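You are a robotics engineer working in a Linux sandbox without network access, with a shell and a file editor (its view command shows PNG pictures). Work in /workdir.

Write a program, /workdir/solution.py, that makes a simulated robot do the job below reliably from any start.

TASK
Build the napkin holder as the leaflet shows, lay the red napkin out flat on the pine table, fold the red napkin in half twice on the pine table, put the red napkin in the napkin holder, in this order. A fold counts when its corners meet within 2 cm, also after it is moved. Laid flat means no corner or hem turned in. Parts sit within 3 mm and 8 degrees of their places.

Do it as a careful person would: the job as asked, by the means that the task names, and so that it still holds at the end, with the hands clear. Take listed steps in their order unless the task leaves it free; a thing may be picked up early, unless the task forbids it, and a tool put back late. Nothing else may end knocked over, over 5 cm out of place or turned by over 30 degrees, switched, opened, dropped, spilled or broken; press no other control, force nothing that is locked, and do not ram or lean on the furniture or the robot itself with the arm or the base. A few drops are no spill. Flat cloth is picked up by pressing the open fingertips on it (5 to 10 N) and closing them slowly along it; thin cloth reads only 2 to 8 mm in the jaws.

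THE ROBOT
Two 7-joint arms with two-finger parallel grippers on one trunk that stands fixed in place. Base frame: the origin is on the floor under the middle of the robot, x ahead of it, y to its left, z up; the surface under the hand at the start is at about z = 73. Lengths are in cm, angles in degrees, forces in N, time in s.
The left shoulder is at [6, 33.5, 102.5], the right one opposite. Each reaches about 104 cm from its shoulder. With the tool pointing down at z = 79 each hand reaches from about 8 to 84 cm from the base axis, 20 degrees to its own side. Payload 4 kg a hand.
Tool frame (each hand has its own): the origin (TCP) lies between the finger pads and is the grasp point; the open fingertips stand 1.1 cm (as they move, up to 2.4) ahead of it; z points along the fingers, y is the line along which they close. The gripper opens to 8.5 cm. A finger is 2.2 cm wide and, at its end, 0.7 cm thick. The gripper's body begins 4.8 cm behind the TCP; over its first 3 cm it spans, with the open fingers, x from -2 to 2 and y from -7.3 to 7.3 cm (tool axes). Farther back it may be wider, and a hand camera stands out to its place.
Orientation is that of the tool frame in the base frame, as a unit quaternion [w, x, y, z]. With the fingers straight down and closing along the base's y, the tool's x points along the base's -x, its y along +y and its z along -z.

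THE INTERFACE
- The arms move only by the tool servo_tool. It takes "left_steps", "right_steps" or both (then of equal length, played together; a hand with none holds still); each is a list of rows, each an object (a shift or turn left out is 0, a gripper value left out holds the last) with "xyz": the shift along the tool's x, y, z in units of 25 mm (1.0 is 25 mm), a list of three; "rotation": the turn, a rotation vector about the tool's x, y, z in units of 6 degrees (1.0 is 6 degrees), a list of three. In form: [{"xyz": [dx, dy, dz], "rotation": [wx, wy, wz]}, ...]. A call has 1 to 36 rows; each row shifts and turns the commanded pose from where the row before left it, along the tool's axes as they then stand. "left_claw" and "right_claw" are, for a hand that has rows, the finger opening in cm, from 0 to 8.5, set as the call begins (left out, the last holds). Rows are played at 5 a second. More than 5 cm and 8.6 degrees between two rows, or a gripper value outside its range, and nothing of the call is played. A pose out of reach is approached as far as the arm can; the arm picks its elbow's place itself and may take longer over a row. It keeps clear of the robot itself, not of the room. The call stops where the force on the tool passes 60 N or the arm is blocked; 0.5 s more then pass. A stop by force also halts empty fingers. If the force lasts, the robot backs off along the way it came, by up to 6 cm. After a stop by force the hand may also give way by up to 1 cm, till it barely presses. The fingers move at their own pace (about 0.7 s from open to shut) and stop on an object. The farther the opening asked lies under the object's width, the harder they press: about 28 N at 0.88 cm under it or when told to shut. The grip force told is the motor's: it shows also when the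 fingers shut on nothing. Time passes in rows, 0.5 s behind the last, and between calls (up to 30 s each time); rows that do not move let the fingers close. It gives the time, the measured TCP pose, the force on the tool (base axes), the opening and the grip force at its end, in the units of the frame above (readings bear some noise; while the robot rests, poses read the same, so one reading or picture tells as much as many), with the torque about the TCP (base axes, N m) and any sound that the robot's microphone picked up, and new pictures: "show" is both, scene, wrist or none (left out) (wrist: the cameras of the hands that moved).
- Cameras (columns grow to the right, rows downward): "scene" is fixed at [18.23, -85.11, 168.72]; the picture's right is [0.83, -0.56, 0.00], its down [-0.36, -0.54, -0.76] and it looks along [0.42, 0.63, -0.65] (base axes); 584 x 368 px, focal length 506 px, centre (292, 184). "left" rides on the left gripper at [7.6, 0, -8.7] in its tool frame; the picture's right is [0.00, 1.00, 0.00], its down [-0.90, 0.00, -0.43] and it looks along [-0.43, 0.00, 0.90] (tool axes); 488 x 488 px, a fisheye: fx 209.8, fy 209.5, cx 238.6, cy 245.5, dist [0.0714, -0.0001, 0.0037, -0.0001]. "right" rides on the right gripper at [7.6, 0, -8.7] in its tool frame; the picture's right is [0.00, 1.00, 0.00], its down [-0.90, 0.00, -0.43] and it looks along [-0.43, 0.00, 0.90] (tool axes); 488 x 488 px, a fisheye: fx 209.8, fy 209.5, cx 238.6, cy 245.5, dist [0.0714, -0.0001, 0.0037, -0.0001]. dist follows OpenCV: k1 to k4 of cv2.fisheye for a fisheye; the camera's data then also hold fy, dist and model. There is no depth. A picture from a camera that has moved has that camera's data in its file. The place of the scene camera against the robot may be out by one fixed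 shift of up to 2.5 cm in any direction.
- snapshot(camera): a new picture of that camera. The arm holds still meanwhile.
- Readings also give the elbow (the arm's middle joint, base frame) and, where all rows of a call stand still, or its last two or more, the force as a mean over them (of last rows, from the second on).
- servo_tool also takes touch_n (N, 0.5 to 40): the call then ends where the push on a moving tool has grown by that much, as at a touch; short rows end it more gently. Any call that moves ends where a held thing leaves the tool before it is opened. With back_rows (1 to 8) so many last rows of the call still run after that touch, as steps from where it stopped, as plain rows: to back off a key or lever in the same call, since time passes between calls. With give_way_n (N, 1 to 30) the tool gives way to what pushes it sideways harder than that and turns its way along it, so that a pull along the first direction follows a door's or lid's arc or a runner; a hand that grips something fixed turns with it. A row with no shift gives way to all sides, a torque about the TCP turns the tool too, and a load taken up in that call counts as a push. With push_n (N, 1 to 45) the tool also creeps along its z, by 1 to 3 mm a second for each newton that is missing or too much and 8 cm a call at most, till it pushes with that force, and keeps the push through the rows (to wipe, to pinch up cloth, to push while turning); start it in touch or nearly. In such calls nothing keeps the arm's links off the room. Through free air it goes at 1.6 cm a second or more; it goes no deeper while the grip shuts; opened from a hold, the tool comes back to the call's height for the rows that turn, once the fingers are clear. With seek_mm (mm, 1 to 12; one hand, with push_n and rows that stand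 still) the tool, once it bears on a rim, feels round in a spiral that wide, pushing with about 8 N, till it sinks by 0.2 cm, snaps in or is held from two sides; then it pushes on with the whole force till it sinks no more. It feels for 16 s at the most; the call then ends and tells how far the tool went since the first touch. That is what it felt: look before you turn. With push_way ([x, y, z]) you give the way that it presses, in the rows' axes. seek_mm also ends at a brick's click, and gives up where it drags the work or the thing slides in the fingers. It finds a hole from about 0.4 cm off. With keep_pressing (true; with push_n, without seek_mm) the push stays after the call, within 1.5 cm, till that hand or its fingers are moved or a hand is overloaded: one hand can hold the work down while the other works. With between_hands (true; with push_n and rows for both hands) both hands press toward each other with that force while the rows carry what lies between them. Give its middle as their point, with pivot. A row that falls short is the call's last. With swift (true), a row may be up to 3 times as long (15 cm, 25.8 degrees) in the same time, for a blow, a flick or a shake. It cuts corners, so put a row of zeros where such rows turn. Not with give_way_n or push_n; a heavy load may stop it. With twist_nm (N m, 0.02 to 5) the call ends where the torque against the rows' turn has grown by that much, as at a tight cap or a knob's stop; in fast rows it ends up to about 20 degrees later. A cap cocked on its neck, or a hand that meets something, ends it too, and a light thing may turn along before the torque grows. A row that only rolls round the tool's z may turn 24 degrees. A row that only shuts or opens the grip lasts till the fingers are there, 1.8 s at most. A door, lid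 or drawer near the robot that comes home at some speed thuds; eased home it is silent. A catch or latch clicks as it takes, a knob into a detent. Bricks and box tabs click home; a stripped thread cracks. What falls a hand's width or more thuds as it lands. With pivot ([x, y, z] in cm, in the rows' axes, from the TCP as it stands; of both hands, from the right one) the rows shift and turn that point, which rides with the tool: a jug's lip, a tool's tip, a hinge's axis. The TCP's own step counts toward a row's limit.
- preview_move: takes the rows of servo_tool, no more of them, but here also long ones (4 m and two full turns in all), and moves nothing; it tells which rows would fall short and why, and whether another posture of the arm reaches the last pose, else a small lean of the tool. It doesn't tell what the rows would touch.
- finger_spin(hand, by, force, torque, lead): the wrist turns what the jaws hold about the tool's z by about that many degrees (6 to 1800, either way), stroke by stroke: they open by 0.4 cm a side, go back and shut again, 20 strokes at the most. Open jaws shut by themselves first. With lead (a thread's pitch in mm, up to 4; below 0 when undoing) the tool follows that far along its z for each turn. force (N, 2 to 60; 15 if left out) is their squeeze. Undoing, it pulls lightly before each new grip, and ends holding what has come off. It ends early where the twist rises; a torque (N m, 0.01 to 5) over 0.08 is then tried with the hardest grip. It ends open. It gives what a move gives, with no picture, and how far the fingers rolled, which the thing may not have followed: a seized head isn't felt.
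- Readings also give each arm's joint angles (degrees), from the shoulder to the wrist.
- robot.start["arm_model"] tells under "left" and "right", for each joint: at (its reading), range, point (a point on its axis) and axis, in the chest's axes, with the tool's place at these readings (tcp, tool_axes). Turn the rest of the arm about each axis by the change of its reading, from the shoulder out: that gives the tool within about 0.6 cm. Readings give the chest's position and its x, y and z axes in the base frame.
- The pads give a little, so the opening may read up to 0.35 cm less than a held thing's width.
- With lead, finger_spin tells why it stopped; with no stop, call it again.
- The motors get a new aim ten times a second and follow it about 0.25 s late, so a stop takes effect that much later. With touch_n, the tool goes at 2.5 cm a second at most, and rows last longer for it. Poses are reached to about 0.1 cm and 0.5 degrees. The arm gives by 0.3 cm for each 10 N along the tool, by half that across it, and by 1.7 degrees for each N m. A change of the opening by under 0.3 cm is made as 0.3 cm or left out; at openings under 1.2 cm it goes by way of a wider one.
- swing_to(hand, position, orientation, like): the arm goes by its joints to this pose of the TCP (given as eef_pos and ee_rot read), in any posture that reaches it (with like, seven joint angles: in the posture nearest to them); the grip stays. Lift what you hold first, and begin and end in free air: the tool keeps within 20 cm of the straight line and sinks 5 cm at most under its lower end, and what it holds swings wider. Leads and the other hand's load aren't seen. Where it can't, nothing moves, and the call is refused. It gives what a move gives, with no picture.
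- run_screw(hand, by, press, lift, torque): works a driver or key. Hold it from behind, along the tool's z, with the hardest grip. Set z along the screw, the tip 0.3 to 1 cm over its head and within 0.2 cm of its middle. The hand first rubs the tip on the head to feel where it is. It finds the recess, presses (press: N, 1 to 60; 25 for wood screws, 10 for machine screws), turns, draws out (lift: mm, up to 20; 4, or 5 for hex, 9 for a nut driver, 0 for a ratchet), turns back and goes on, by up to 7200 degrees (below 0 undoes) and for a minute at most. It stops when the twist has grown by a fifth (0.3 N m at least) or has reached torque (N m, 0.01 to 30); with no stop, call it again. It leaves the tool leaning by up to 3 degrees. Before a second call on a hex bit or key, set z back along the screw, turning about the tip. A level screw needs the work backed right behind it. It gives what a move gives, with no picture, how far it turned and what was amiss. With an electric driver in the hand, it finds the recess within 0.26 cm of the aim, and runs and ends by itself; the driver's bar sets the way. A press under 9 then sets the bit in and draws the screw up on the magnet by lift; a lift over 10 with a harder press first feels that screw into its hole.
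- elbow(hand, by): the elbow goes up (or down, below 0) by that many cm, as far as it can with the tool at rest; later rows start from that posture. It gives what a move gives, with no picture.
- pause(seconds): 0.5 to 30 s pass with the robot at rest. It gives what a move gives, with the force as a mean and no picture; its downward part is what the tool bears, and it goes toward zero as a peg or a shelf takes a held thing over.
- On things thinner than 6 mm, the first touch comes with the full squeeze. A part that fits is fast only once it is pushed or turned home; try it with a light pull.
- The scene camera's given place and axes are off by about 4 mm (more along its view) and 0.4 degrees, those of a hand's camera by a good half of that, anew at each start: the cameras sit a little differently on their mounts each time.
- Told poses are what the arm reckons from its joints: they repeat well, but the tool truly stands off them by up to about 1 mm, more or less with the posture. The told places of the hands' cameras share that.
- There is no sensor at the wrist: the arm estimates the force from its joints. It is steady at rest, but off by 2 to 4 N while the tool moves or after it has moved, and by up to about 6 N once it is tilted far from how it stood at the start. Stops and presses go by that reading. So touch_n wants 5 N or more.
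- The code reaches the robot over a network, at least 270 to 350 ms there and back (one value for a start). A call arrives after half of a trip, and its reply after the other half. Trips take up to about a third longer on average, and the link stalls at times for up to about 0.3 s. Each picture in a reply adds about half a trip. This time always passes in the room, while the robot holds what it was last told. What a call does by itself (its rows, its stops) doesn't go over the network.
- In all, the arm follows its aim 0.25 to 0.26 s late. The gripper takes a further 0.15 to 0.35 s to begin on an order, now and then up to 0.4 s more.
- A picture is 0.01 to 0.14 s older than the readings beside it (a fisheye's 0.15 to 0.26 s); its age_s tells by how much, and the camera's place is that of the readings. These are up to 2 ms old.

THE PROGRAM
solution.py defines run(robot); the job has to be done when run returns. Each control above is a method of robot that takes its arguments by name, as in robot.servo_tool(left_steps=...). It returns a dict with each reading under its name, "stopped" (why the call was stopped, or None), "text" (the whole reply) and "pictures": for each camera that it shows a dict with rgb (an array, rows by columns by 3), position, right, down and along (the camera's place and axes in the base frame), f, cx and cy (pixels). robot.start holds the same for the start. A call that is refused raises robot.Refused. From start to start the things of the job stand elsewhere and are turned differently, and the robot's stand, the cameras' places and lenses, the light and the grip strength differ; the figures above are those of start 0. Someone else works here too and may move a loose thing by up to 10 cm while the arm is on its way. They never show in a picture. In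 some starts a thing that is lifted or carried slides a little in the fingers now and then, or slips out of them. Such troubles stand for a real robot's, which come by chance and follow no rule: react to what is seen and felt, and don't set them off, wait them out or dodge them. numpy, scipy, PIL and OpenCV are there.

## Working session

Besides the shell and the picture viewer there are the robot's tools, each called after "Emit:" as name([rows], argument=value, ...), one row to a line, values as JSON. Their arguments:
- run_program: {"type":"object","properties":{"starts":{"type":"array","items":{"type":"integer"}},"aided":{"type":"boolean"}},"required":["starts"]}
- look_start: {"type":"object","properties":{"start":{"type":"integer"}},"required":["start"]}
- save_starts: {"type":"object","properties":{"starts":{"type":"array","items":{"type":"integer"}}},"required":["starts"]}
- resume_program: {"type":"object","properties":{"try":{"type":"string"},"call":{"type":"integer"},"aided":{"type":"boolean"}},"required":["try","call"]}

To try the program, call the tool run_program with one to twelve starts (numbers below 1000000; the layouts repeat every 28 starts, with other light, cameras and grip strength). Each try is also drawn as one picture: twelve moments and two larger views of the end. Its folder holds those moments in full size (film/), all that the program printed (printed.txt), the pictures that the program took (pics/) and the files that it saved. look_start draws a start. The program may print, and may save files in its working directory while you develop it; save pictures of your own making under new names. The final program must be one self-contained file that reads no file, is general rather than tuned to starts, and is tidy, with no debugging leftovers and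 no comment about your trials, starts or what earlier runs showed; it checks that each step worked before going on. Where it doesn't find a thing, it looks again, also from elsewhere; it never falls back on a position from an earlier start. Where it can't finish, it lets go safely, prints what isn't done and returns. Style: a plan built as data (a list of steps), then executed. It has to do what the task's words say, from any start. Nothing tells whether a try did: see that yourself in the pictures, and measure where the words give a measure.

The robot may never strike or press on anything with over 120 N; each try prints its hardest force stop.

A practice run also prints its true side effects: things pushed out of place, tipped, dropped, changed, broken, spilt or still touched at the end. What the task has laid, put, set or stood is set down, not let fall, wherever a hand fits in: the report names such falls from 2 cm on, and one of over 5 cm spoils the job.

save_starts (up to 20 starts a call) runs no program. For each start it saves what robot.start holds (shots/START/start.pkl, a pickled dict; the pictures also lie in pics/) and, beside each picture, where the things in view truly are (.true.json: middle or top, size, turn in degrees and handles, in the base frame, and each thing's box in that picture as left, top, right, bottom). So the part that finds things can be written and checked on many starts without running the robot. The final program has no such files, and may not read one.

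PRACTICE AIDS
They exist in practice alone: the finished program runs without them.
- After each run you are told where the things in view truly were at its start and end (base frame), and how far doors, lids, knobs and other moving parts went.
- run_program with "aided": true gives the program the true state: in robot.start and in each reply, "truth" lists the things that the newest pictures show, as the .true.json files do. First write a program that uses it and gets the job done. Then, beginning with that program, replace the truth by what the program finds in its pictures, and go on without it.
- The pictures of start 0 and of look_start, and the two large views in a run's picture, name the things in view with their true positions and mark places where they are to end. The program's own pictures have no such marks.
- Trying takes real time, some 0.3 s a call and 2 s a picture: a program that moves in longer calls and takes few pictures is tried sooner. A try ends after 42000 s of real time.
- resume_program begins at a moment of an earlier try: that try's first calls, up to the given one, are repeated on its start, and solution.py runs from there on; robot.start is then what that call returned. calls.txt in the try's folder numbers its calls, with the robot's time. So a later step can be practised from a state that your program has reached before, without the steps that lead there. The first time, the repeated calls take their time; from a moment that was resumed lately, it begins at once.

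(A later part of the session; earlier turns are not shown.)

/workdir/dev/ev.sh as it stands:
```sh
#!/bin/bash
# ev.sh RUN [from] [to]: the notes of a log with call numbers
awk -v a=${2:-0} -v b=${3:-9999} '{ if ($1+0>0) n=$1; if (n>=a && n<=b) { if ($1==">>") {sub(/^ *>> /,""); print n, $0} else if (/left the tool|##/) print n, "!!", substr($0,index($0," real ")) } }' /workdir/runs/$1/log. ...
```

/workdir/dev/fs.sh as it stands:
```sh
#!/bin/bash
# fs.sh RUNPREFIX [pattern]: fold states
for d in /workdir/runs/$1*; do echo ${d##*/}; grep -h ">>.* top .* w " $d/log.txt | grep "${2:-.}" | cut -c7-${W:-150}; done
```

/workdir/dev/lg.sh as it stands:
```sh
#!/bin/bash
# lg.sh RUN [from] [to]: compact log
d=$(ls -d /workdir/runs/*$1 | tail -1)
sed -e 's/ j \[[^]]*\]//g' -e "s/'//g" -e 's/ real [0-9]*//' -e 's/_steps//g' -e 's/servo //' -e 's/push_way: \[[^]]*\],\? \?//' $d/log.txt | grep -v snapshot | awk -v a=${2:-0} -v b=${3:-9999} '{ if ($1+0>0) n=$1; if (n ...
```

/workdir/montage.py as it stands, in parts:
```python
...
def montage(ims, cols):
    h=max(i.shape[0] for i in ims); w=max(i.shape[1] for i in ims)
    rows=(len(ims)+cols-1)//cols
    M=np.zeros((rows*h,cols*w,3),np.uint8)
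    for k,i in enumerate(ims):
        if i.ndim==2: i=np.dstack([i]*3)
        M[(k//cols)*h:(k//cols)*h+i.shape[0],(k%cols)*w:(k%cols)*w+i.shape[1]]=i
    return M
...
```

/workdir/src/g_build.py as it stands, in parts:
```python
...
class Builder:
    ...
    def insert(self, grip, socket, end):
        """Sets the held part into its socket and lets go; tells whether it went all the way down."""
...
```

Emit:
run_program(starts=[1005,1006,1007,1008,1009,1010,1011,1012,1015,1017,1019,1021], aided=true)

```text
start 1005: the program ran to its end; ended at 822 s after 398 calls; force stops 0; side effects: none; picture: runs/051_start1005/film.png
truly, at the start (base frame, cm): napkin holder middle [63.3, -0.5, 75.0], turned -87.0 degrees; long picket fence middle [73.6, -23.9, 76.3], turned 28.0 degrees; long picket fence middle [60.3, -22.9, 76.3], turned 100.0 degrees; long picket fence middle [66.5, -23.2, 76.3], turned -87.0 degrees; turned green tree middle [70.1, -38.4, 74.3], turned -170.0 degrees; turned green tree middle [61.3, -36.3, 76.2], turned 165.0 degrees; turned green tree middle [54.5, -19.2, 77.4], turned -30.0 degrees; turned green tree middle [45.9, -25.3, 76.2], turned 12.0 degrees; red napkin middle [67.9, 32.5, 74.5], its own corners [[70.3, 36.4, 73.1], [75.3, 29.3, 73.4], [72.6, 20.1, 73.1], [56.7, 39.3, 73.1]], 34% lying open; pine table top [61.2, -22.0, 73.0], turned -87.0 degrees; napkin holder top [63.3, -0.5, 75.8], turned -87.0 degrees; brown project board middle [63.7, -8.8, 73.6], turned -87.0 degrees
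truly, at the end (base frame, cm): napkin holder middle [63.2, -1.1, 75.0], turned -87.0 degrees; long picket fence middle [74.4, -0.4, 77.1], turned 93.0 degrees; long picket fence middle [63.8, -12.2, 77.1], turned 3.0 degrees; long picket fence middle [62.6, 10.1, 77.1], turned 3.0 degrees; turned green tree middle [52.6, -12.9, 78.2], turned -40.0 degrees; turned green tree middle [75.0, -11.7, 78.2], turned -111.0 degrees; turned green tree middle [51.4, 9.5, 78.2], turned -45.0 degrees; turned green tree middle [73.8, 10.7, 78.2], turned 44.0 degrees; red napkin middle [62.6, 0.1, 76.1], its own corners [[54.6, 6.2, 76.2], [55.1, 6.6, 75.8], [55.2, 6.9, 75.9], [55.1, 5.8, 77.0]], 26% lying open; pine table top [61.2, -22.0, 73.0], turned -87.0 degrees; napkin holder top [63.2, -1.1, 75.8], turned -87.0 degrees; brown project board middle [63.7, -8.8, 73.6], turned -87.0 degrees; green t-shirt middle [75.7, -58.2, 76.3], its own corners (two of the hem, then the upper outer ends) [[69.2, -59.2, 73.1], [74.0, -58.5, 73.1], [79.5, -68.0, 73.1], [69.9, -51.2, 73.1]], the middle of its top edge [83.6, -59.2, 73.2], 19% lying open
All steps are done.
SEATED 7 max 1.6 at -7.9 7.3 : -0

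start 1006: the program ran to its end; ended at 805 s after 373 calls; force stops 0; side effects: none; picture: runs/051_start1006/film.png
truly, at the start (base frame, cm): napkin holder middle [65.0, -3.8, 75.0], turned -90.0 degrees; long picket fence middle [70.1, -39.1, 75.7], turned -67.0 degrees; long picket fence middle [72.2, -26.6, 76.3], turned -90.0 degrees; long picket fence middle [67.0, -26.6, 76.3], turned -90.0 degrees; turned green tree middle [61.9, -41.6, 74.3], turned 1.0 degrees; turned green tree middle [58.5, -29.8, 77.4], turned 117.0 degrees; turned green tree middle [52.7, -24.8, 77.4], turned -2.0 degrees; turned green tree middle [44.1, -28.3, 76.2], turned 159.0 degrees; red napkin middle [69.8, 32.1, 74.9], its own corners [[73.8, 34.3, 73.1], [74.3, 23.9, 76.5], [67.7, 21.4, 73.1], [61.7, 42.5, 73.2]], 35% lying open; pine table top [61.8, -25.0, 73.0], turned -90.0 degrees; napkin holder top [65.0, -3.8, 75.8], turned -90.0 degrees; brown project board middle [65.0, -12.1, 73.6], turned -90.0 degrees
truly, at the end (base frame, cm): napkin holder middle [65.1, -4.7, 75.0], turned -91.0 degrees; long picket fence middle [76.3, -4.8, 77.1], turned 89.0 degrees; long picket fence middle [65.2, 6.6, 77.1], turned 179.0 degrees; long picket fence middle [65.0, -15.8, 77.1], turned 179.0 degrees; turned green tree middle [53.7, -15.7, 78.2], turned 92.0 degrees; turned green tree middle [54.1, 6.7, 78.2], turned 150.0 degrees; turned green tree middle [76.2, -16.0, 78.2], turned 6.0 degrees; turned green tree middle [76.4, 6.4, 78.2], turned 152.0 degrees; red napkin middle [64.9, -3.1, 76.1], its own corners [[57.6, 3.8, 76.1], [57.4, 4.0, 76.0], [57.6, 4.2, 75.9], [58.0, 3.3, 76.7]], 25% lying open; pine table top [61.8, -25.0, 73.0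], turned -90.0 degrees; napkin holder top [65.1, -4.7, 75.8], turned -91.0 degrees; brown project board middle [65.0, -12.1, 73.6], turned -90.0 degrees; green t-shirt middle [74.5, -62.0, 76.3], its own corners (two of the hem, then the upper outer ends) [[67.9, -62.6, 73.1], [72.8, -62.1, 73.1], [77.8, -71.9, 73.1], [69.1, -54.7, 73.1]], the middle of its top edge [82.3, -63.3, 73.2], 19% lying open
All steps are done.
SEATED 7 max 1.3 at -7.3 7.6 : -0

start 1007: the program ran to its end; ended at 793 s after 389 calls; force stops 0; side effects: none; picture: runs/051_start1007/film.png
truly, at the start (base frame, cm): napkin holder middle [67.0, -9.9, 75.0], turned -92.0 degrees; long picket fence middle [75.7, -27.8, 76.3], turned -12.0 degrees; long picket fence middle [65.8, -33.9, 76.3], turned -178.0 degrees; long picket fence middle [76.1, -43.5, 75.8], turned -39.0 degrees; turned green tree middle [61.0, -39.6, 77.4], turned -33.0 degrees; turned green tree middle [67.1, -44.0, 76.2], turned 18.0 degrees; turned green tree middle [49.7, -27.4, 76.2], turned 81.0 degrees; turned green tree middle [49.7, -35.4, 76.2], turned 8.0 degrees; red napkin middle [72.0, 29.5, 74.4], its own corners [[76.4, 33.6, 73.1], [79.7, 25.1, 73.4], [70.3, 23.3, 73.1], [62.7, 39.7, 73.2]], 36% lying open; pine table top [63.2, -31.1, 73.0], turned -92.0 degrees; napkin holder top [67.0, -9.9, 75.8], turned -92.0 degrees; brown project board middle [66.7, -18.2, 73.6], turned -92.0 degrees
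truly, at the end (base frame, cm): napkin holder middle [66.1, -9.8, 75.0], turned -91.0 degrees; long picket fence middle [66.4, 1.4, 77.1], turned -1.0 degrees; long picket fence middle [77.3, -10.0, 77.1], turned -91.0 degrees; long picket fence middle [65.9, -21.0, 77.1], turned -1.0 degrees; turned green tree middle [77.6, 1.1, 78.2], turned -4.0 degrees; turned green tree middle [55.2, 1.6, 78.2], turned 145.0 degrees; turned green tree middle [77.1, -21.2, 78.2], turned 94.0 degrees; turned green tree middle [54.7, -20.7, 78.2], turned -155.0 degrees; red napkin middle [65.3, -9.0, 76.3], its own corners [[59.1, -1.1, 76.7], [58.8, -1.6, 76.4], [59.2, -1.3, 75.9], [59.5, -1.3, 76.7]], 25% lying open; pine table top [63.2, -31.1, 73.0], turned -92.0 degrees; napkin holder top [66.1, -9.8, 75.8], turned -91.0 degrees; brown project board middle [66.7, -18.2, 73.6], turned -92.0 degrees
All steps are done.
SEATED 7 max 0.9 at -8.1 8.3 : -0

start 1008: the program ran to its end; ended at 794 s after 373 calls; force stops 0; side effects: none; picture: runs/051_start1008/film.png
truly, at the start (base frame, cm): napkin holder middle [71.3, -5.6, 75.0], turned -99.0 degrees; long picket fence middle [77.6, -35.0, 76.3], turned 72.0 degrees; long picket fence middle [74.9, -29.2, 76.3], turned -99.0 degrees; long picket fence middle [69.8, -28.4, 76.3], turned -99.0 degrees; turned green tree middle [62.5, -31.9, 77.4], turned 30.0 degrees; turned green tree middle [66.7, -40.5, 76.2], turned 153.0 degrees; turned green tree middle [52.2, -18.6, 76.2], turned 127.0 degrees; turned green tree middle [56.4, -25.2, 77.4], turned 179.0 degrees; red napkin middle [89.1, 25.2, 74.4], its own corners [[91.4, 28.7, 73.1], [98.2, 23.6, 74.1], [93.4, 14.5, 73.3], [77.2,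 32.9, 73.2]], 34% lying open; pine table top [64.9, -26.4, 73.0], turned -100.0 degrees; napkin holder top [71.3, -5.6, 75.8], turned -99.0 degrees; brown project board middle [70.0, -13.8, 73.6], turned -99.0 degrees
truly, at the end (base frame, cm): napkin holder middle [71.3, -6.2, 75.0], turned -100.0 degrees; long picket fence middle [82.4, -8.1, 77.1], turned 80.0 degrees; long picket fence middle [69.4, -17.2, 77.1], turned 170.0 degrees; long picket fence middle [73.2, 4.9, 77.1], turned 170.0 degrees; turned green tree middle [84.3, 2.9, 78.2], turned 75.0 degrees; turned green tree middle [62.2, 6.8, 78.2], turned 119.0 degrees; turned green tree middle [58.4, -15.3, 78.2], turned 144.0 degrees; turned green tree middle [80.4, -19.2, 78.2], turned 176.0 degrees; red napkin middle [55.0, 36.9, 73.5], its own corners [[59.4, 25.6, 73.1], [59.4, 25.7, 73.1], [68.2, 44.9, 73.1], [59.1, 26.7, 73.3]], 36% lying open; pine table top [64.9, -26.4, 73.0], turned -100.0 degrees; napkin holder top [71.3, -6.2, 75.8], turned -100.0 degrees; brown project board middle [70.0, -13.8, 73.6], turned -99.0 degrees
CAP redo 372
SEATED 7 0-1 0.0 -0.1 0.0 | 3-2 -

start 1009: the program ran to its end; ended at 768 s after 387 calls; force stops 0; side effects: none; picture: runs/051_start1009/film.png
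truly, at the start (base frame, cm): napkin holder middle [67.8, -4.9, 75.0], turned -97.0 degrees; long picket fence middle [77.2, -29.2, 76.3], turned -97.0 degrees; long picket fence middle [69.1, -28.1, 76.3], turned 11.0 degrees; long picket fence middle [62.1, -33.0, 76.3], turned 179.0 degrees; turned green tree middle [57.8, -27.0, 77.4], turned 123.0 degrees; turned green tree middle [58.1, -39.7, 76.2], turned 85.0 degrees; turned green tree middle [45.6, -19.1, 76.2], turned 147.0 degrees; turned green tree middle [50.3, -27.2, 77.4], turned 69.0 degrees; red napkin middle [79.5, 31.6, 74.8], its own corners [[83.2, 34.3, 73.1], [85.4, 26.6, 73.3], [78.5, 23.2, 73.1], [72.9, 42.2, 73.2]], 28% lying open; pine table top [61.9, -25.7, 73.0], turned -97.0 degrees; napkin holder top [67.8, -4.9, 75.8], turned -97.0 degrees; brown project board middle [66.7, -13.2, 73.6], turned -97.0 degrees; green t-shirt middle [69.8, -63.9, 76.3], its own corners (two of the hem, then the upper outer ends) [[63.3, -63.7, 73.1], [68.1, -63.8, 73.1], [71.9, -74.2, 73.1], [65.4, -56.0, 73.1]], the middle of its top edge [77.5, -66.2, 73.2], 19% lying open
truly, at the end (base frame, cm): napkin holder middle [67.9, -5.7, 75.0], turned -98.0 degrees; long picket fence middle [66.4, -16.7, 77.1], turned 172.0 degrees; long picket fence middle [79.0, -7.2, 77.1], turned 82.0 degrees; long picket fence middle [69.3, 5.5, 77.1], turned 172.0 degrees; turned green tree middle [80.4, 4.0, 78.2], turned 146.0 degrees; turned green tree middle [58.3, 6.9, 78.2], turned 131.0 degrees; turned green tree middle [55.3, -15.3, 78.2], turned 146.0 degrees; turned green tree middle [77.4, -18.3, 78.2], turned 72.0 degrees; red napkin middle [67.6, -4.3, 76.1], its own corners [[62.0, 3.8, 76.9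], [62.0, 3.8, 76.8], [62.2, 4.1, 76.8], [62.1, 3.2, 77.3]], 26% lying open; pine table top [61.9, -25.7, 73.0], turned -97.0 degrees; napkin holder top [67.9, -5.7, 75.8], turned -98.0 degrees; brown project board middle [66.7, -13.2, 73.6], turned -97.0 degrees; green t-shirt middle [69.8, -63.9, 76.3], its own corners (two of the hem, then the upper outer ends) [[63.3, -63.7, 73.1], [68.1, -63.8, 73.1], [71.9, -74.2, 73.1], [65.4, -56.0, 73.1]], the middle of its top edge [77.5, -66.2, 73.2], 19% lying open
All steps are done.
SEATED 7 max 1.0 at -6.7 7.9 : -0

start 1010: the program ran to its end; ended at 988 s after 464 calls; force stops 0; side effects: none; picture: runs/051_start1010/film.png
truly, at the start (base frame, cm): napkin holder middle [66.6, -3.2, 75.0], turned -95.0 degrees; long picket fence middle [68.8, -38.4, 75.1], turned 155.0 degrees; long picket fence middle [72.0, -26.5, 76.3], turned -95.0 degrees; long picket fence middle [62.9, -23.1, 76.3], turned -149.0 degrees; turned green tree middle [76.7, -29.4, 77.4], turned 173.0 degrees; turned green tree middle [58.9, -40.7, 74.3], turned -136.0 degrees; turned green tree middle [54.4, -19.4, 77.4], turned -122.0 degrees; turned green tree middle [54.9, -27.3, 77.4], turned 177.0 degrees; red napkin middle [85.5, 27.2, 74.5], its own corners [[88.8, 30.2, 73.1], [92.7, 23.7, 73.5], [87.0, 14.4, 73.2], [76.0, 36.8, 73.1]], 35% lying open; pine table top [62.4, -24.5, 73.0], turned -95.0 degrees; napkin holder top [66.6, -3.2, 75.8], turned -95.0 degrees; brown project board middle [65.9, -11.4, 73.6], turned -95.0 degrees
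truly, at the end (base frame, cm): napkin holder middle [66.6, -3.5, 75.0], turned -95.0 degrees; long picket fence middle [77.7, -4.5, 77.1], turned -95.0 degrees; long picket fence middle [65.6, -14.6, 77.1], turned 175.0 degrees; long picket fence middle [67.6, 7.7, 77.1], turned 175.0 degrees; turned green tree middle [76.8, -15.6, 78.2], turned -176.0 degrees; turned green tree middle [54.4, -13.6, 78.2], turned 60.0 degrees; turned green tree middle [56.4, 8.7, 78.2], turned -151.0 degrees; turned green tree middle [78.8, 6.7, 78.2], turned -165.0 degrees; red napkin middle [66.1, -2.4, 76.1], its own corners [[59.5, 4.7, 76.1], [59.1, 5.2, 75.9], [59.4, 5.5, 75.9], [59.3, 3.9, 76.7]], 26% lying open; pine table top [62.4, -24.5, 73.0], turned -95.0 degrees; napkin holder top [66.6, -3.5, 75.8], turned -95.0 degrees; brown project board middle [65.9, -11.4, 73.6], turned -95.0 degrees; green t-shirt middle [72.1, -62.3, 76.3], its own corners (two of the hem, then the upper outer ends) [[65.5, -62.4, 73.1], [70.4, -62.3, 73.1], [74.6, -72.5, 73.1], [67.3, -54.6, 73.1]], the middle of its top edge [79.8, -64.3, 73.2], 19% lying open
All steps are done.
SEATED 7 max 1.8 at -7.9 7.4 : 0.

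start 1011: the program ran to its end; ended at 599 s after 301 calls; force stops 0; side effects: none; picture: runs/051_start1011/film.png
truly, at the start (base frame, cm): napkin holder middle [69.4, -4.7, 75.0], turned -98.0 degrees; long picket fence middle [78.8, -29.0, 76.3], turned -98.0 degrees; long picket fence middle [63.1, -23.9, 76.3], turned 77.0 degrees; long picket fence middle [70.6, -28.5, 76.3], turned -131.0 degrees; turned green tree middle [68.4, -38.9, 76.2], turned 139.0 degrees; turned green tree middle [61.0, -41.4, 74.3], turned -166.0 degrees; turned green tree middle [46.5, -25.2, 76.2], turned 42.0 degrees; turned green tree middle [51.6, -11.6, 76.2], turned 23.0 degrees; red napkin middle [79.8, 27.4, 74.6], its own corners [[85.2, 32.0, 73.1], [86.3, 22.6, 73.2], [80.0, 18.2, 73.1], [71.8, 37.9, 73.1]], 33% lying open; pine table top [63.5, -25.4, 73.0], turned -98.0 degrees; napkin holder top [69.4, -4.7, 75.8], turned -98.0 degrees
truly, at the end (base frame, cm): napkin holder middle [69.2, -5.4, 75.0], turned -99.0 degrees; long picket fence middle [67.5, -16.5, 77.1], turned 171.0 degrees; long picket fence middle [70.9, 5.7, 77.1], turned -9.0 degrees; long picket fence middle [80.3, -7.2, 77.1], turned -99.0 degrees; turned green tree middle [78.5, -18.2, 78.2], turned 62.0 degrees; turned green tree middle [59.9, 7.4, 78.2], turned -110.0 degrees; turned green tree middle [56.4, -14.8, 78.2], turned 59.0 degrees; turned green tree middle [82.0, 3.9, 78.2], turned 42.0 degrees; red napkin middle [46.9, 36.8, 73.2], its own corners [[57.2, 50.5, 73.4], [49.4, 20.2, 73.7], [51.7, 19.8, 73.1], [56.9, 51.2, 73.1]], 50% lying open; pine table top [63.5, -25.4, 73.0], turned -98.0 degrees; napkin holder top [69.2, -5.4, 75.8],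 turned -99.0 degrees; brown project board middle [68.3, -12.9, 73.6], turned -98.0 degrees
CAP redo 300
SEATED 7 0-3 0.4 -0.7 0.3 | 1-2 -

start 1012: the program ran to its end; ended at 745 s after 356 calls; force stops 0; side effects: none; picture: runs/051_start1012/film.png
truly, at the start (base frame, cm): napkin holder middle [65.2, -2.2, 75.0], turned -92.0 degrees; long picket fence middle [77.8, -27.8, 76.3], turned -80.0 degrees; long picket fence middle [71.8, -25.2, 76.3], turned -92.0 degrees; long picket fence middle [67.7, -22.2, 76.3], turned -93.0 degrees; turned green tree middle [68.7, -34.4, 76.2], turned 47.0 degrees; turned green tree middle [57.8, -21.2, 77.4], turned -11.0 degrees; turned green tree middle [50.5, -22.7, 77.4], turned 43.0 degrees; turned green tree middle [52.9, -28.6, 77.4], turned -92.0 degrees; red napkin middle [71.5, 34.7, 74.6], its own corners [[75.7, 36.5, 73.1], [77.1, 28.7, 76.3], [69.4, 20.7, 73.4], [62.2, 46.0, 73.1]], 38% lying open; pine table top [61.4, -23.4, 73.0], turned -92.0 degrees; napkin holder top [65.2, -2.2, 75.8], turned -92.0 degrees; brown project board middle [64.9, -10.5, 73.6], turned -92.0 degrees
truly, at the end (base frame, cm): napkin holder middle [65.3, -3.0, 75.0], turned -93.0 degrees; long picket fence middle [65.8, 8.2, 77.1], turned -3.0 degrees; long picket fence middle [64.8, -14.2, 77.1], turned 177.0 degrees; long picket fence middle [76.5, -3.5, 77.1], turned -93.0 degrees; turned green tree middle [53.6, -13.7, 78.2], turned 75.0 degrees; turned green tree middle [76.9, 7.7, 78.2], turned 10.0 degrees; turned green tree middle [54.6, 8.7, 78.2], turned 76.0 degrees; turned green tree middle [76.0, -14.7, 78.2], turned -54.0 degrees; red napkin middle [64.8, -1.6, 76.1], its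 own corners [[58.5, 6.2, 76.1], [58.3, 6.4, 76.0], [58.2, 6.6, 75.9], [58.7, 5.1, 76.9]], 26% lying open; pine table top [61.4, -23.4, 73.0], turned -92.0 degrees; napkin holder top [65.3, -3.0, 75.8], turned -93.0 degrees; brown project board middle [65.0, -10.5, 73.6], turned -92.0 degrees; green t-shirt middle [73.1, -60.6, 76.3], its own corners (two of the hem, then the upper outer ends) [[66.6, -61.1, 73.1], [71.4, -60.8, 73.1], [76.2, -70.7, 73.1], [67.9, -53.2, 73.1]], the middle of its top edge [80.9, -62.2, 73.2], 19% lying open
All steps are done.
SEATED 7 max 1.9 at -7.1 8.0 : 0.

start 1015: the program ran to its end; ended at 621 s after 294 calls; force stops 0; side effects: none; picture: runs/051_start1015/film.png
truly, at the start (base frame, cm): napkin holder middle [65.4, -14.5, 75.0], turned -97.0 degrees; long picket fence middle [58.1, -49.6, 73.6], turned 20.0 degrees; long picket fence middle [67.6, -40.7, 76.3], turned 112.0 degrees; long picket fence middle [74.4, -41.9, 76.3], turned 63.0 degrees; turned green tree middle [61.0, -34.4, 77.4], turned -56.0 degrees; turned green tree middle [59.7, -40.2, 77.4], turned -69.0 degrees; turned green tree middle [54.5, -34.1, 77.4], turned -164.0 degrees; turned green tree middle [47.8, -22.8, 76.2], turned -117.0 degrees; red napkin middle [76.7, 23.4, 74.6], its own corners [[79.9, 24.8, 73.1], [81.3, 17.2, 73.1], [73.6, 13.2, 73.1], [72.3, 35.4, 73.1]], 31% lying open; pine table top [60.5, -33.8, 73.0], turned -96.0 degrees; napkin holder top [65.4, -14.5, 75.8], turned -97.0 degrees; brown project board middle [64.5, -22.7, 73.6], turned -97.0 degrees
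truly, at the end (base frame, cm): napkin holder middle [65.2, -15.1, 75.0], turned -95.0 degrees; long picket fence middle [64.1, -26.3, 77.1], turned 175.0 degrees; long picket fence middle [76.4, -16.2, 77.1], turned -95.0 degrees; long picket fence middle [66.3, -3.9, 77.1], turned -5.0 degrees; turned green tree middle [75.3, -27.3, 78.2], turned -83.0 degrees; turned green tree middle [55.1, -2.9, 78.2], turned -34.0 degrees; turned green tree middle [77.4, -5.0, 78.2], turned -137.0 degrees; turned green tree middle [53.0, -25.1, 78.2], turned -111.0 degrees; red napkin middle [43.0, 27.0, 73.2], its own corners [[52.5, 41.5, 73.1], [47.1, 10.8, 73.2], [48.7, 10.4, 73.1], [52.3, 41.9, 73.1]], 51% lying open; pine table top [60.5, -33.8, 73.0], turned -96.0 degrees; napkin holder top [65.2, -15.1, 75.8], turned -95.0 degrees; brown project board middle [64.5, -22.7, 73.6], turned -97.0 degrees
CAP redo 293
SEATED 7 0-3 0.2 -0.4 0.0 | 1-2 -

start 1017: the program ran to its end; ended at 806 s after 386 calls; force stops 0; side effects: none; picture: runs/051_start1017/film.png
truly, at the start (base frame, cm): napkin holder middle [62.5, -2.6, 75.0], turned -87.0 degrees; long picket fence middle [76.3, -24.7, 76.3], turned -87.0 degrees; long picket fence middle [71.1, -24.9, 76.3], turned -87.0 degrees; long picket fence middle [62.0, -31.5, 76.3], turned -165.0 degrees; turned green tree middle [77.2, -40.9, 74.3], turned -1.0 degrees; turned green tree middle [59.3, -22.6, 77.4], turned 110.0 degrees; turned green tree middle [42.6, -24.1, 76.2], turned -164.0 degrees; turned green tree middle [46.6, -14.9, 76.2], turned -57.0 degrees; red napkin middle [74.1, 35.9, 74.7], its own corners [[76.6, 38.3, 73.1], [82.1, 32.9, 73.6], [71.5, 30.0, 73.1], [66.7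, 46.8, 73.1]], 30% lying open; pine table top [61.0, -23.5, 73.0], turned -89.0 degrees; napkin holder top [62.5, -2.6, 75.8], turned -87.0 degrees; brown project board middle [63.0, -10.9, 73.6], turned -87.0 degrees
truly, at the end (base frame, cm): napkin holder middle [62.5, -3.1, 75.0], turned -87.0 degrees; long picket fence middle [63.2, -14.3, 77.1], turned -177.0 degrees; long picket fence middle [61.8, 8.1, 77.1], turned -177.0 degrees; long picket fence middle [73.7, -2.5, 77.1], turned -86.0 degrees; turned green tree middle [52.0, -15.0, 78.2], turned 142.0 degrees; turned green tree middle [73.0, 8.7, 78.2], turned 143.0 degrees; turned green tree middle [74.4, -13.7, 78.2], turned -156.0 degrees; turned green tree middle [50.7, 7.3, 78.2], turned -22.0 degrees; red napkin middle [62.7, -2.4, 76.1], its own corners [[55.8, 4.9, 76.8], [55.5, 4.9, 76.8], [55.7, 5.1, 76.7], [55.8, 4.2, 77.1]], 26% lying open; pine table top [61.0, -23.5, 73.0], turned -89.0 degrees; napkin holder top [62.5, -3.1, 75.8], turned -87.0 degrees; brown project board middle [63.0, -10.9, 73.6], turned -87.0 degrees; green t-shirt middle [74.3, -60.2, 76.3], its own corners (two of the hem, then the upper outer ends) [[67.7, -60.9, 73.1], [72.6, -60.4, 73.1], [77.8, -70.1, 73.1], [68.8, -53.0, 73.1]], the middle of its top edge [82.1, -61.4, 73.2], 19% lying open
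All steps are done.
SEATED 7 max 1.0 at -6.4 7.7 : 0.

start 1019: the program ran to its end; ended at 763 s after 380 calls; force stops 0; side effects: none; picture: runs/051_start1019/film.png
truly, at the start (base frame, cm): napkin holder middle [64.1, -7.2, 75.0], turned -92.0 degrees; long picket fence middle [75.7, -30.5, 76.3], turned -92.0 degrees; long picket fence middle [69.5, -26.0, 76.3], turned -38.0 degrees; long picket fence middle [58.2, -32.1, 76.3], turned -6.0 degrees; turned green tree middle [67.2, -32.8, 77.4], turned -9.0 degrees; turned green tree middle [67.8, -41.5, 76.2], turned 38.0 degrees; turned green tree middle [44.4, -22.8, 76.2], turned -171.0 degrees; turned green tree middle [42.2, -29.1, 76.2], turned 77.0 degrees; red napkin middle [71.7, 30.3, 74.4], its own corners [[75.8, 33.6, 73.1], [79.2, 29.4, 75.8], [71.7, 15.3, 73.1], [62.1, 39.1, 73.1]], 37% lying open; pine table top [60.2, -28.4, 73.0], turned -92.0 degrees; napkin holder top [64.1, -7.2, 75.8], turned -92.0 degrees
truly, at the end (base frame, cm): napkin holder middle [64.0, -7.5, 75.0], turned -92.0 degrees; long picket fence middle [63.5, -18.6, 77.1], turned 178.0 degrees; long picket fence middle [64.4, 3.7, 77.1], turned -2.0 degrees; long picket fence middle [75.2, -7.9, 77.1], turned 88.0 degrees; turned green tree middle [75.6, 3.2, 78.2], turned 25.0 degrees; turned green tree middle [53.3, 4.2, 78.2], turned 165.0 degrees; turned green tree middle [52.3, -18.2, 78.2], turned -175.0 degrees; turned green tree middle [74.7, -19.1, 78.2], turned 85.0 degrees; red napkin middle [63.3, -6.1, 76.1], its own corners [[56.9, 1.1, 76.0], [56.2, 1.0, 75.9], [56.5, 1.2, 75.9], [56.9, 0.9, 77.1]], 26% lying open; pine table top [60.2, -28.4, 73.0], turned -92.0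 degrees; napkin holder top [64.0, -7.5, 75.8], turned -92.0 degrees; brown project board middle [63.8, -15.5, 73.6], turned -92.0 degrees
All steps are done.
SEATED 7 max 1.4 at -7.8 8.0 : 0.

start 1021: the program ran to its end; ended at 742 s after 354 calls; force stops 0; side effects: none; picture: runs/051_start1021/film.png
truly, at the start (base frame, cm): napkin holder middle [68.1, 1.0, 75.0], turned -86.0 degrees; long picket fence middle [82.3, -20.7, 76.3], turned -86.0 degrees; long picket fence middle [77.1, -21.1, 76.3], turned -86.0 degrees; long picket fence middle [74.5, -25.5, 76.3], turned 94.0 degrees; turned green tree middle [65.5, -20.2, 77.4], turned -90.0 degrees; turned green tree middle [67.0, -34.7, 76.2], turned 32.0 degrees; turned green tree middle [49.7, -24.0, 76.2], turned 84.0 degrees; turned green tree middle [55.5, -24.8, 77.4], turned -120.0 degrees; red napkin middle [73.9, 31.5, 74.4], its own corners [[77.2, 34.8, 73.1], [81.8, 27.8, 73.8], [73.1, 17.2, 73.2], [64.8, 41.3, 73.1]], 36% lying open; pine table top [66.6, -20.4, 73.0], turned -86.0 degrees; napkin holder top [68.1, 1.0, 75.8], turned -86.0 degrees
truly, at the end (base frame, cm): napkin holder middle [66.5, 0.4, 75.0], turned -85.0 degrees; long picket fence middle [67.4, -10.8, 77.1], turned -175.0 degrees; long picket fence middle [65.5, 11.5, 77.1], turned -175.0 degrees; long picket fence middle [77.7, 1.3, 77.1], turned 95.0 degrees; turned green tree middle [54.4, 10.6, 78.2], turned -57.0 degrees; turned green tree middle [56.2, -11.7, 78.2], turned 46.0 degrees; turned green tree middle [76.7, 12.4, 78.2], turned 128.0 degrees; turned green tree middle [78.5, -9.9, 78.2], turned -102.0 degrees; red napkin middle [66.4, 1.3, 76.1], its own corners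 [[58.9, 7.9, 76.1], [58.7, 7.9, 76.0], [58.7, 8.3, 75.9], [58.8, 7.2, 76.3]], 25% lying open; pine table top [66.6, -20.4, 73.0], turned -86.0 degrees; napkin holder top [66.5, 0.4, 75.8], turned -85.0 degrees; brown project board middle [68.7, -7.2, 73.6], turned -86.0 degrees
All steps are done.
SEATED 7 max 1.2 at -8.8 7.5 : 0.
```

```bash
cd /workdir; for s in 1008:290 1011:265 1015:260; do echo == $s; bash dev/ev.sh 051_start${s%:*} ${s#*:} 900 | grep -v lies | cut -c1-170 | tail -16; done; bash dev/fs.sh 051 | cut -c1-150 | grep -E "F1|F2|END"
```

```text
== 1008:290
312 look 312 0.87 top 73.7 err [0.1, 4.5, 6.8, 0.3] box [26.9 30.8 25.6 29.9] [0.3 0.4 0.3 0.2] short 4.2
325 look 325 1.0 top 73.5 err [0.1, 0.1, 0.2, 0.3] box [31.  31.  30.9 30.5] [0.3 0.4 0.2 0.3] short 0.8
325 STEP fold the napkin in half
334 pinched [0.2, 0.2]
343 look 343 0.51 top 74.4 err [15.1, 16.1, 15.3, 15.3] box [15.  30.8 15.4 30.6] [0.3 0.4 0.3 0.4] short 8.2
343 F1 343 0-1 0.0 0.0 0.1 | 3-2 0.5 -0.0 0.3 top 74.4 w [8.5, 3.51]
343 STEP fold the napkin in half again
345 jut 0.1 [1.3 8. ]
353 look 353 0.5 top 74.4 err [0.1, 0.0, 30.8, 31.2] box [15.  30.2 15.4 30.3] [0.2 0.3 0.3 0.7] short 8.2
353 jut 0.4 [-0.1  0. ]
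357 !!  real 1969  | l [58.98, 59.41, 75.73] w 6.04 g 0.0 F [2.0, 0.6, -1.5] j [-40, 93, -32, 2, 3, 116, 43] ## left hand out of r
363 clamped 363 0-1 0.0 0.0 0.1 | 3-2 -0.0 0.2 0.9 top 74.4 w [0.16, 3.51]
366 held 366 0-1 0.0 -0.1 0.1 | 3-2 -5.8 -19.5 0.2 top 76.5 w [0.08, 3.51]
372 look 372 0.36 top 76.3 err [31.6, 5.0, 5.0, 39.7] box [14.2 26.7 20.8 16.7] [0.6 1.2 4.3 0.7] short 12.4
372 F2 372 0-1 0.0 -0.1 0.0 | 3-2 -6.1 -19.4 0.2 top 76.3 w [8.5, 3.51]
372 STEP lay the napkin out flat
== 1011:265
267 look 267 0.79 top 73.5 err [0.4, 0.2, 9.4, 8.6] box [23.1 30.2 24.8 30.3] [0.6 0.4 0.5 0.2] short 4.6
280 look 280 0.99 top 73.7 err [0.3, 0.3, 0.4, 0.2] box [30.8 30.1 30.9 31.1] [0.3 0.3 0.3 0.3] short 1.0
282 look 282 0.99 top 73.7 err [0.3, 0.3, 0.4, 0.2] box [30.8 30.2 31.  31.1] [0.3 0.3 0.3 0.3] short 0.9
282 STEP fold the napkin in half
291 pinched [0.16, 0.2]
300 look 300 0.5 top 75.1 err [16.9, 14.4, 14.4, 14.7] box [15.1 30.6 15.4 30.8] [0.4 0.6 0.5 0.3] short 9.8
300 F1 300 0-3 0.4 -0.7 0.3 | 1-2 -2.3 0.1 0.6 top 75.1 w [8.52, 3.48]
300 STEP lay the napkin out flat
== 1015:260
271 look 271 1.0 top 73.7 err [0.2, 0.6, 0.5, 0.2] box [30.9 30.  31.1 31.4] [0.9 0.3 0.4 0.3] short 0.9
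273 look 273 1.0 top 73.7 err [0.2, 0.6, 0.5, 0.2] box [30.9 30.1 31.1 31.4] [0.5 0.3 0.4 0.3] short 0.9
275 look 275 1.0 top 73.7 err [0.2, 0.6, 0.5, 0.2] box [30.9 30.  31.2 31.4] [0.5 0.3 0.4 0.3] short 0.9
275 STEP fold the napkin in half
284 pinched [0.2, 0.2]
293 look 293 0.51 top 75.3 err [12.6, 14.8, 14.8, 18.9] box [15.2 30.6 15.3 31.1] [0.2 0.5 0.4 0.4] short 8.9
293 F1 293 0-3 0.2 -0.4 0.0 | 1-2 -1.6 0.2 0.1 top 75.3 w [8.51, 3.53]
293 STEP lay the napkin out flat
F1 307 0-3 -0.1 -0.6 1.5 | 1-2 1.1 0.3 0.0 top 74.6 w [8.46, 3.47]
F2 336 max 1.4 at -18.1 28.3 : 0.2 0.2 0.2 | 0.4 -0.2 0.1 | -0.5 -0.4 0.1 | -0.0 0.4 1.1 top 74.4 w [8.5, 3.47]
END 379 max 1.6 at -7.9 7.3 : -0.4 -0.2 3.2 | 0.1 0.2 2.8 | 0.2 0.5 2.9 | 0.1 -0.6 4.0 top 77.3 w [8.5, 3.47]
F1 278 0-3 0.3 -0.1 0.8 | 1-2 0.7 0.2 0.0 top 74.3 w [8.53, 3.48]
F2 307 max 1.0 at -17.9 28.9 : 0.2 -0.1 0.3 | 0.3 -0.1 0.2 | -0.3 -0.2 0.1 | -0.1 0.2 1.0 top 74.4 w [8.53, 3.48]
END 350 max 1.3 at -7.3 7.6 : -0.0 -0.0 3.1 | -0.3 0.2 3.0 | -0.0 0.4 2.9 | 0.3 -0.5 3.7 top 77.1 w [8.53, 3.48]
F1 302 0-3 0.4 0.2 0.0 | 1-2 0.4 0.1 0.5 top 74.4 w [8.47, 3.53]
F2 331 max 1.0 at -18.1 29.7 : 0.2 -0.5 0.1 | 0.2 0.4 0.2 | -0.0 0.4 0.1 | -0.4 -0.4 0.2 top 74.6 w [8.51, 3.53]
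END 374 max 0.9 at -8.1 8.3 : -0.1 0.2 3.7 | -0.3 -0.3 3.4 | 0.0 0.0 2.9 | 0.3 0.0 3.7 top 77.5 w [8.47, 3.53]
F1 343 0-1 0.0 0.0 0.1 | 3-2 0.5 -0.0 0.3 top 74.4 w [8.5, 3.51]
F2 372 0-1 0.0 -0.1 0.0 | 3-2 -6.1 -19.4 0.2 top 76.3 w [8.5, 3.51]
F1 296 0-3 0.2 0.0 0.4 | 1-2 0.3 0.3 0.0 top 74.2 w [8.53, 3.52]
F2 325 max 0.8 at -17.7 29.0 : 0.3 0.0 0.2 | -0.1 -0.0 0.2 | -0.3 -0.2 0.1 | 0.1 0.2 0.6 top 74.3 w [8.53, 3.52]
END 368 max 1.0 at -6.7 7.9 : -0.1 0.1 3.9 | -0.1 0.1 3.8 | 0.1 0.4 3.8 | 0.1 -0.5 4.3 top 77.3 w [8.53, 3.52]
F1 333 0-3 -0.0 0.4 0.6 | 1-2 0.4 0.4 0.1 top 74.6 w [8.53, 3.49]
F2 362 max 1.2 at -17.6 27.6 : -0.1 -0.0 0.3 | 0.4 -0.2 0.2 | -0.2 -0.4 0.2 | -0.1 0.7 0.5 top 74.3 w [8.53, 3.49]
END 445 max 1.8 at -7.9 7.4 : 0.2 -0.1 3.1 | -0.3 0.4 2.9 | 0.0 0.7 2.9 | 0.1 -0.9 3.7 top 77.4 w [8.48, 3.49]
F1 300 0-3 0.4 -0.7 0.3 | 1-2 -2.3 0.1 0.6 top 75.1 w [8.52, 3.48]
F1 265 0-3 0.2 -0.1 1.5 | 1-2 0.9 0.5 0.3 top 74.6 w [8.5, 3.47]
F2 294 max 1.4 at -18.3 28.0 : 0.2 -0.1 0.2 | 0.2 -0.2 0.1 | -0.2 -0.4 0.1 | -0.3 0.7 0.9 top 74.3 w [8.5, 3.47]
END 337 max 1.9 at -7.1 8.0 : 0.1 0.1 3.1 | -0.1 0.3 3.0 | -0.2 0.5 2.9 | 0.3 -1.0 3.9 top 77.3 w [8.5, 3.47]
F1 293 0-3 0.2 -0.4 0.0 | 1-2 -1.6 0.2 0.1 top 75.3 w [8.51, 3.53]
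F1 295 0-3 -0.1 0.2 0.1 | 1-2 0.7 0.2 0.4 top 74.6 w [8.52, 3.52]
F2 324 max 0.7 at -15.9 29.1 : 0.0 -0.1 0.2 | 0.2 -0.1 0.2 | -0.3 -0.1 0.1 | 0.0 0.4 0.4 top 74.3 w [8.48, 3.52]
END 367 max 1.0 at -6.4 7.7 : 0.1 0.1 3.8 | -0.2 0.1 3.8 | 0.0 0.3 3.7 | 0.1 -0.6 4.1 top 77.2 w [8.52, 3.52]
F1 289 0-3 0.1 -0.2 1.3 | 1-2 0.7 0.1 0.0 top 74.4 w [8.48, 3.48]
F2 318 max 1.2 at -18.2 29.8 : 0.1 -0.5 0.1 | 0.5 0.5 0.1 | -0.2 0.3 0.1 | -0.3 -0.3 0.7 top 74.5 w [8.53, 3.48]
END 361 max 1.4 at -7.8 8.0 : 0.3 0.1 3.0 | -0.4 -0.1 2.9 | -0.1 0.1 2.9 | 0.3 -0.1 4.1 top 77.2 w [8.53, 3.48]
F1 263 0-3 0.2 0.2 0.0 | 1-2 0.4 0.5 0.1 top 74.1 w [8.52, 3.52]
F2 292 max 0.6 at -18.2 28.3 : 0.0 -0.2 0.2 | 0.3 0.1 0.1 | -0.2 -0.3 0.1 | -0.1 0.3 0.3 top 74.2 w [8.52, 3.52]
END 335 max 1.2 at -8.8 7.5 : 0.1 0.1 3.1 | -0.1 0.1 3.0 | -0.0 0.5 2.9 | -0.0 -0.6 3.3 top 77.2 w [8.52, 3.52]
```

```bash
cd /workdir && W=260 bash dev/lg.sh 051_start1008 353 366; echo; grep -h "!!" runs/051_start*/log.txt | cut -c1-230 | sed 's/real [0-9]*//' | head -30; grep -h "swing refused" runs/05*/log.txt runs/048*/log.txt | head -5; echo; bash dev/ev.sh 051_start1010 362 450 | cut -c1-130 | head -40; grep "^1046" runs/046_start3/log.txt
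```

```text
354 swing {hand: left, position: [58.18, 54.16, 87.43], orientation: [0.36, 0.93, -0.08, -0.03], like: [-24.0, 55.0, 34.0, 80.0, -50.0, 90.0, 46.65]} t 755.3  | l [58.16, 54.16, 87.39] w 8.5 g 0.1 F [2.8, 0.3, -1.3]
355 {left: 3, left_claw: 6.0} t 758.7  | l [59.03, 59.49, 77.87] w 6.04 g 0.1 F [1.4, 2.2, -1.8]
   >> lies 356 0.98
357 {left: 14, touch_n: 8} t 761.7  | l [58.98, 59.41, 75.73] w 6.04 g 0.0 F [2.0, 0.6, -1.5] ## left hand out of reach, approached as far as the arm can: row 4 (row 4: joint 4, 6 at its end (1 is at the shoulder); short by 0.8 cm and 0.0 degrees)
359 {left: 1, left_claw: 4.5} t 764.0  | l [58.81, 57.44, 75.89] w 4.52 g 0.1 F [2.1, 0.6, -1.1]
360 {left: 1, left_claw: 3.2} t 765.6  | l [58.82, 57.84, 75.73] w 3.24 g 0.1 F [2.3, 0.0, -1.6]
361 {left: 1, left_claw: 2.0} t 767.2  | l [58.95, 58.3, 75.45] w 2.03 g 0.0 F [2.3, 1.7, -2.8]
362 {left: 4, left_claw: 0.0} t 769.3  | l [58.95, 58.31, 75.46] w 0.16 g 33.1 F [2.4, 1.7, -2.8]
   >> clamped 363 0-1 0.0 0.0 0.1 | 3-2 -0.0 0.2 0.9 top 74.4 w [0.16, 3.51]
364 {left: 36} t 777.8  | l [55.47, 39.17, 78.08] w 0.08 g 32.7 F [-1.3, 1.5, -1.1]
365 {left: 17} t 782.2  | l [53.46, 28.4, 75.82] w 0.08 g 32.5 F [-2.4, -0.1, -1.5]
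   >> held 366 0-1 0.0 -0.1 0.1 | 3-2 -5.8 -19.5 0.2 top 76.5 w [0.08, 3.51]


362 look 362 0.26 top 74.3 err [34.9, 34.3, 15.0, 15.0] box [14.9 15.5 15.4 15.2] [0.6 1.1 0.2 0.3] short 12.0
362 F2 362 max 1.2 at -17.6 27.6 : -0.1 -0.0 0.3 | 0.4 -0.2 0.2 | -0.2 -0.4 0.2 | -0.1 0.7 0.5 top 74.3 w [8.53, 3.49]
362 STEP put the napkin in the holder
362 jut 140.2 [-0.7 16.1]
364 lies 484 0.94
369 !!  real 2015 stopped in row 3 (left hand): the held thing left the tool; the commanded pose is now the  | l [45.83, 47.54, 78
371 look 371 0.26 top 74.4 err [34.9, 34.4, 15.0, 15.0] box [15.4 15.4 14.5 14.8] [0.3 0.3 0.8 0.8] short 12.3
371 jut 1.0 [-0.2  2.7]
373 lies 486 0.9
377 !!  real 2059 stopped in row 3 (left hand): the held thing left the tool; the commanded pose is now the  | l [46.2, 50.48, 78.
379 look 379 0.26 top 74.3 err [34.9, 34.4, 15.0, 15.0] box [15.3 15.1 15.  15.8] [0.2 0.3 0.6 0.6] short 12.1
379 jut 2.3 [-0.2  0.9]
381 lies 470 0.89
387 look 387 0.26 top 74.3 err [34.6, 15.3, 15.3, 34.3] box [15.3 15.7 15.2 14.3] [0.2 0.3 1.1 0.9] short 12.2
387 jut -5.0 [ 0.2 -0.6]
389 lies 475 0.92
395 look 395 0.26 top 74.3 err [35.0, 34.4, 15.0, 15.0] box [15.4 15.2 14.9 15.7] [0.2 0.3 1.1 1. ] short 12.2
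395 jut 4.1 [-0.2  0.4]
397 lies 506 0.88
403 look 403 0.26 top 74.3 err [34.9, 34.4, 15.0, 15.0] box [15.3 15.5 15.2 14.2] [0.2 0.3 1.  1. ] short 12.2
403 jut -4.8 [ 0.3 -0.5]
405 lies 517 0.9
411 look 411 0.26 top 74.3 err [35.0, 34.4, 15.0, 15.0] box [15.4 15.2 14.9 15.7] [0.2 0.3 0.6 0.7] short 12.1
411 jut 4.2 [-0.4  0.5]
413 lies 474 0.9
419 look 419 0.26 top 74.3 err [34.9, 34.4, 15.0, 15.0] box [15.3 15.3 15.1 15.4] [0.2 0.3 0.8 1.3] short 12.2
419 jut -1.4 [ 0.1 -0.1]
422 lies 323 0.87
429 clamped 429 max 1.1 at -25.7 60.8 : 0.1 -0.0 2.8 | -0.1 0.2 3.0 | 0.6 -0.0 2.6 | -0.5 -0.2 2.7 top 76.0 w [0.27, 3.49]
433 find holder 0.93 [ 0.06  0.04  0.34 -0.1   0.04 -0.21] [66.56 -3.46]
436 hang 436 max 1.2 at -25.8 45.3 : 0.1 0.0 27.6 | -0.0 -0.0 27.9 | 0.6 0.1 27.5 | -0.6 -0.1 27.3 top 100.9 w [0.27, 3.49]
441 laid 441 max 1.0 at -5.3 4.5 : 0.1 0.1 6.4 | -0.1 -0.1 6.7 | 0.3 0.4 6.3 | -0.3 -0.4 6.1 top 79.7 w [0.27, 3.49]
445 look 445 0.26 top 77.4 err [35.1, 34.5, 15.1, 15.2] box [15.6 15.6 15.8 14.4] [0.6 0.3 0.3 0.2] short 12.3
445 END 445 max 1.8 at -7.9 7.4 : 0.2 -0.1 3.1 | -0.3 0.4 2.9 | 0.0 0.7 2.9 | 0.1 -0.9 3.7 top 77.4 w [8.48, 3.49]
445 STEP see that the holder is still complete
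450 find holder 0.9 [ 0.06  0.04  0.34 -0.1   0.04 -0.21] [66.55 -3.47]
1046 servo {'right_steps': 15, 'right_claw': 4.4} t 2105.5 real 6301  | r [49.95, 20.06, 88.22] w 4.44 g 0.0 F [-1.1, 0.3, 0.3] j [47, 64, -13, 30, 12, 87, 22] ## right hand out of reach, approached as far as the arm can: row 12 (row 12: the arm would meet the other arm; short by 1.1 cm and 2.0 degrees)
```

```bash
cd /workdir && grep -E "^104[35] " runs/046_start3/log.txt | cut -c1-220; python - <<'EOF'
import cv2,sys
sys.path.insert(0,'/workdir'); from montage import montage
L=[('051_start1011',282),('051_start1011',300),('051_start1015',275),('051_start1015',293),('046_start2',327),('046_start2',345),('051_start1021',245),('051_start1021',263)]
import glob
ims=[]
for r,n in L:
    fs=glob.glob(f'runs/{r}/top_*.png'); f=min(fs,key=lambda f:abs(int(f.split('top_')[1][:-4])-n)); ims.append(cv2.imread(f))
cv2.imwrite('v/a.png',montage(ims,4))
EOF
```

```text
1043 servo {'left_steps': 9, 'left_claw': 8.5} t 2097.5 real 6286  | l [46.29, 35.6, 100.45] w 8.52 g 0.0 F [-0.5, 0.2, -1.9] j [35, 13, 48, 104, -12, 60, 24]
1045 servo {'left_steps': 15, 'left_claw': 4.4} t 2102.2 real 6296  | l [56.23, 48.65, 79.24] w 4.44 g 0.1 F [-0.7, 1.9, 0.8] j [12, 55, 53, 90, -49, 60, -22]
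```

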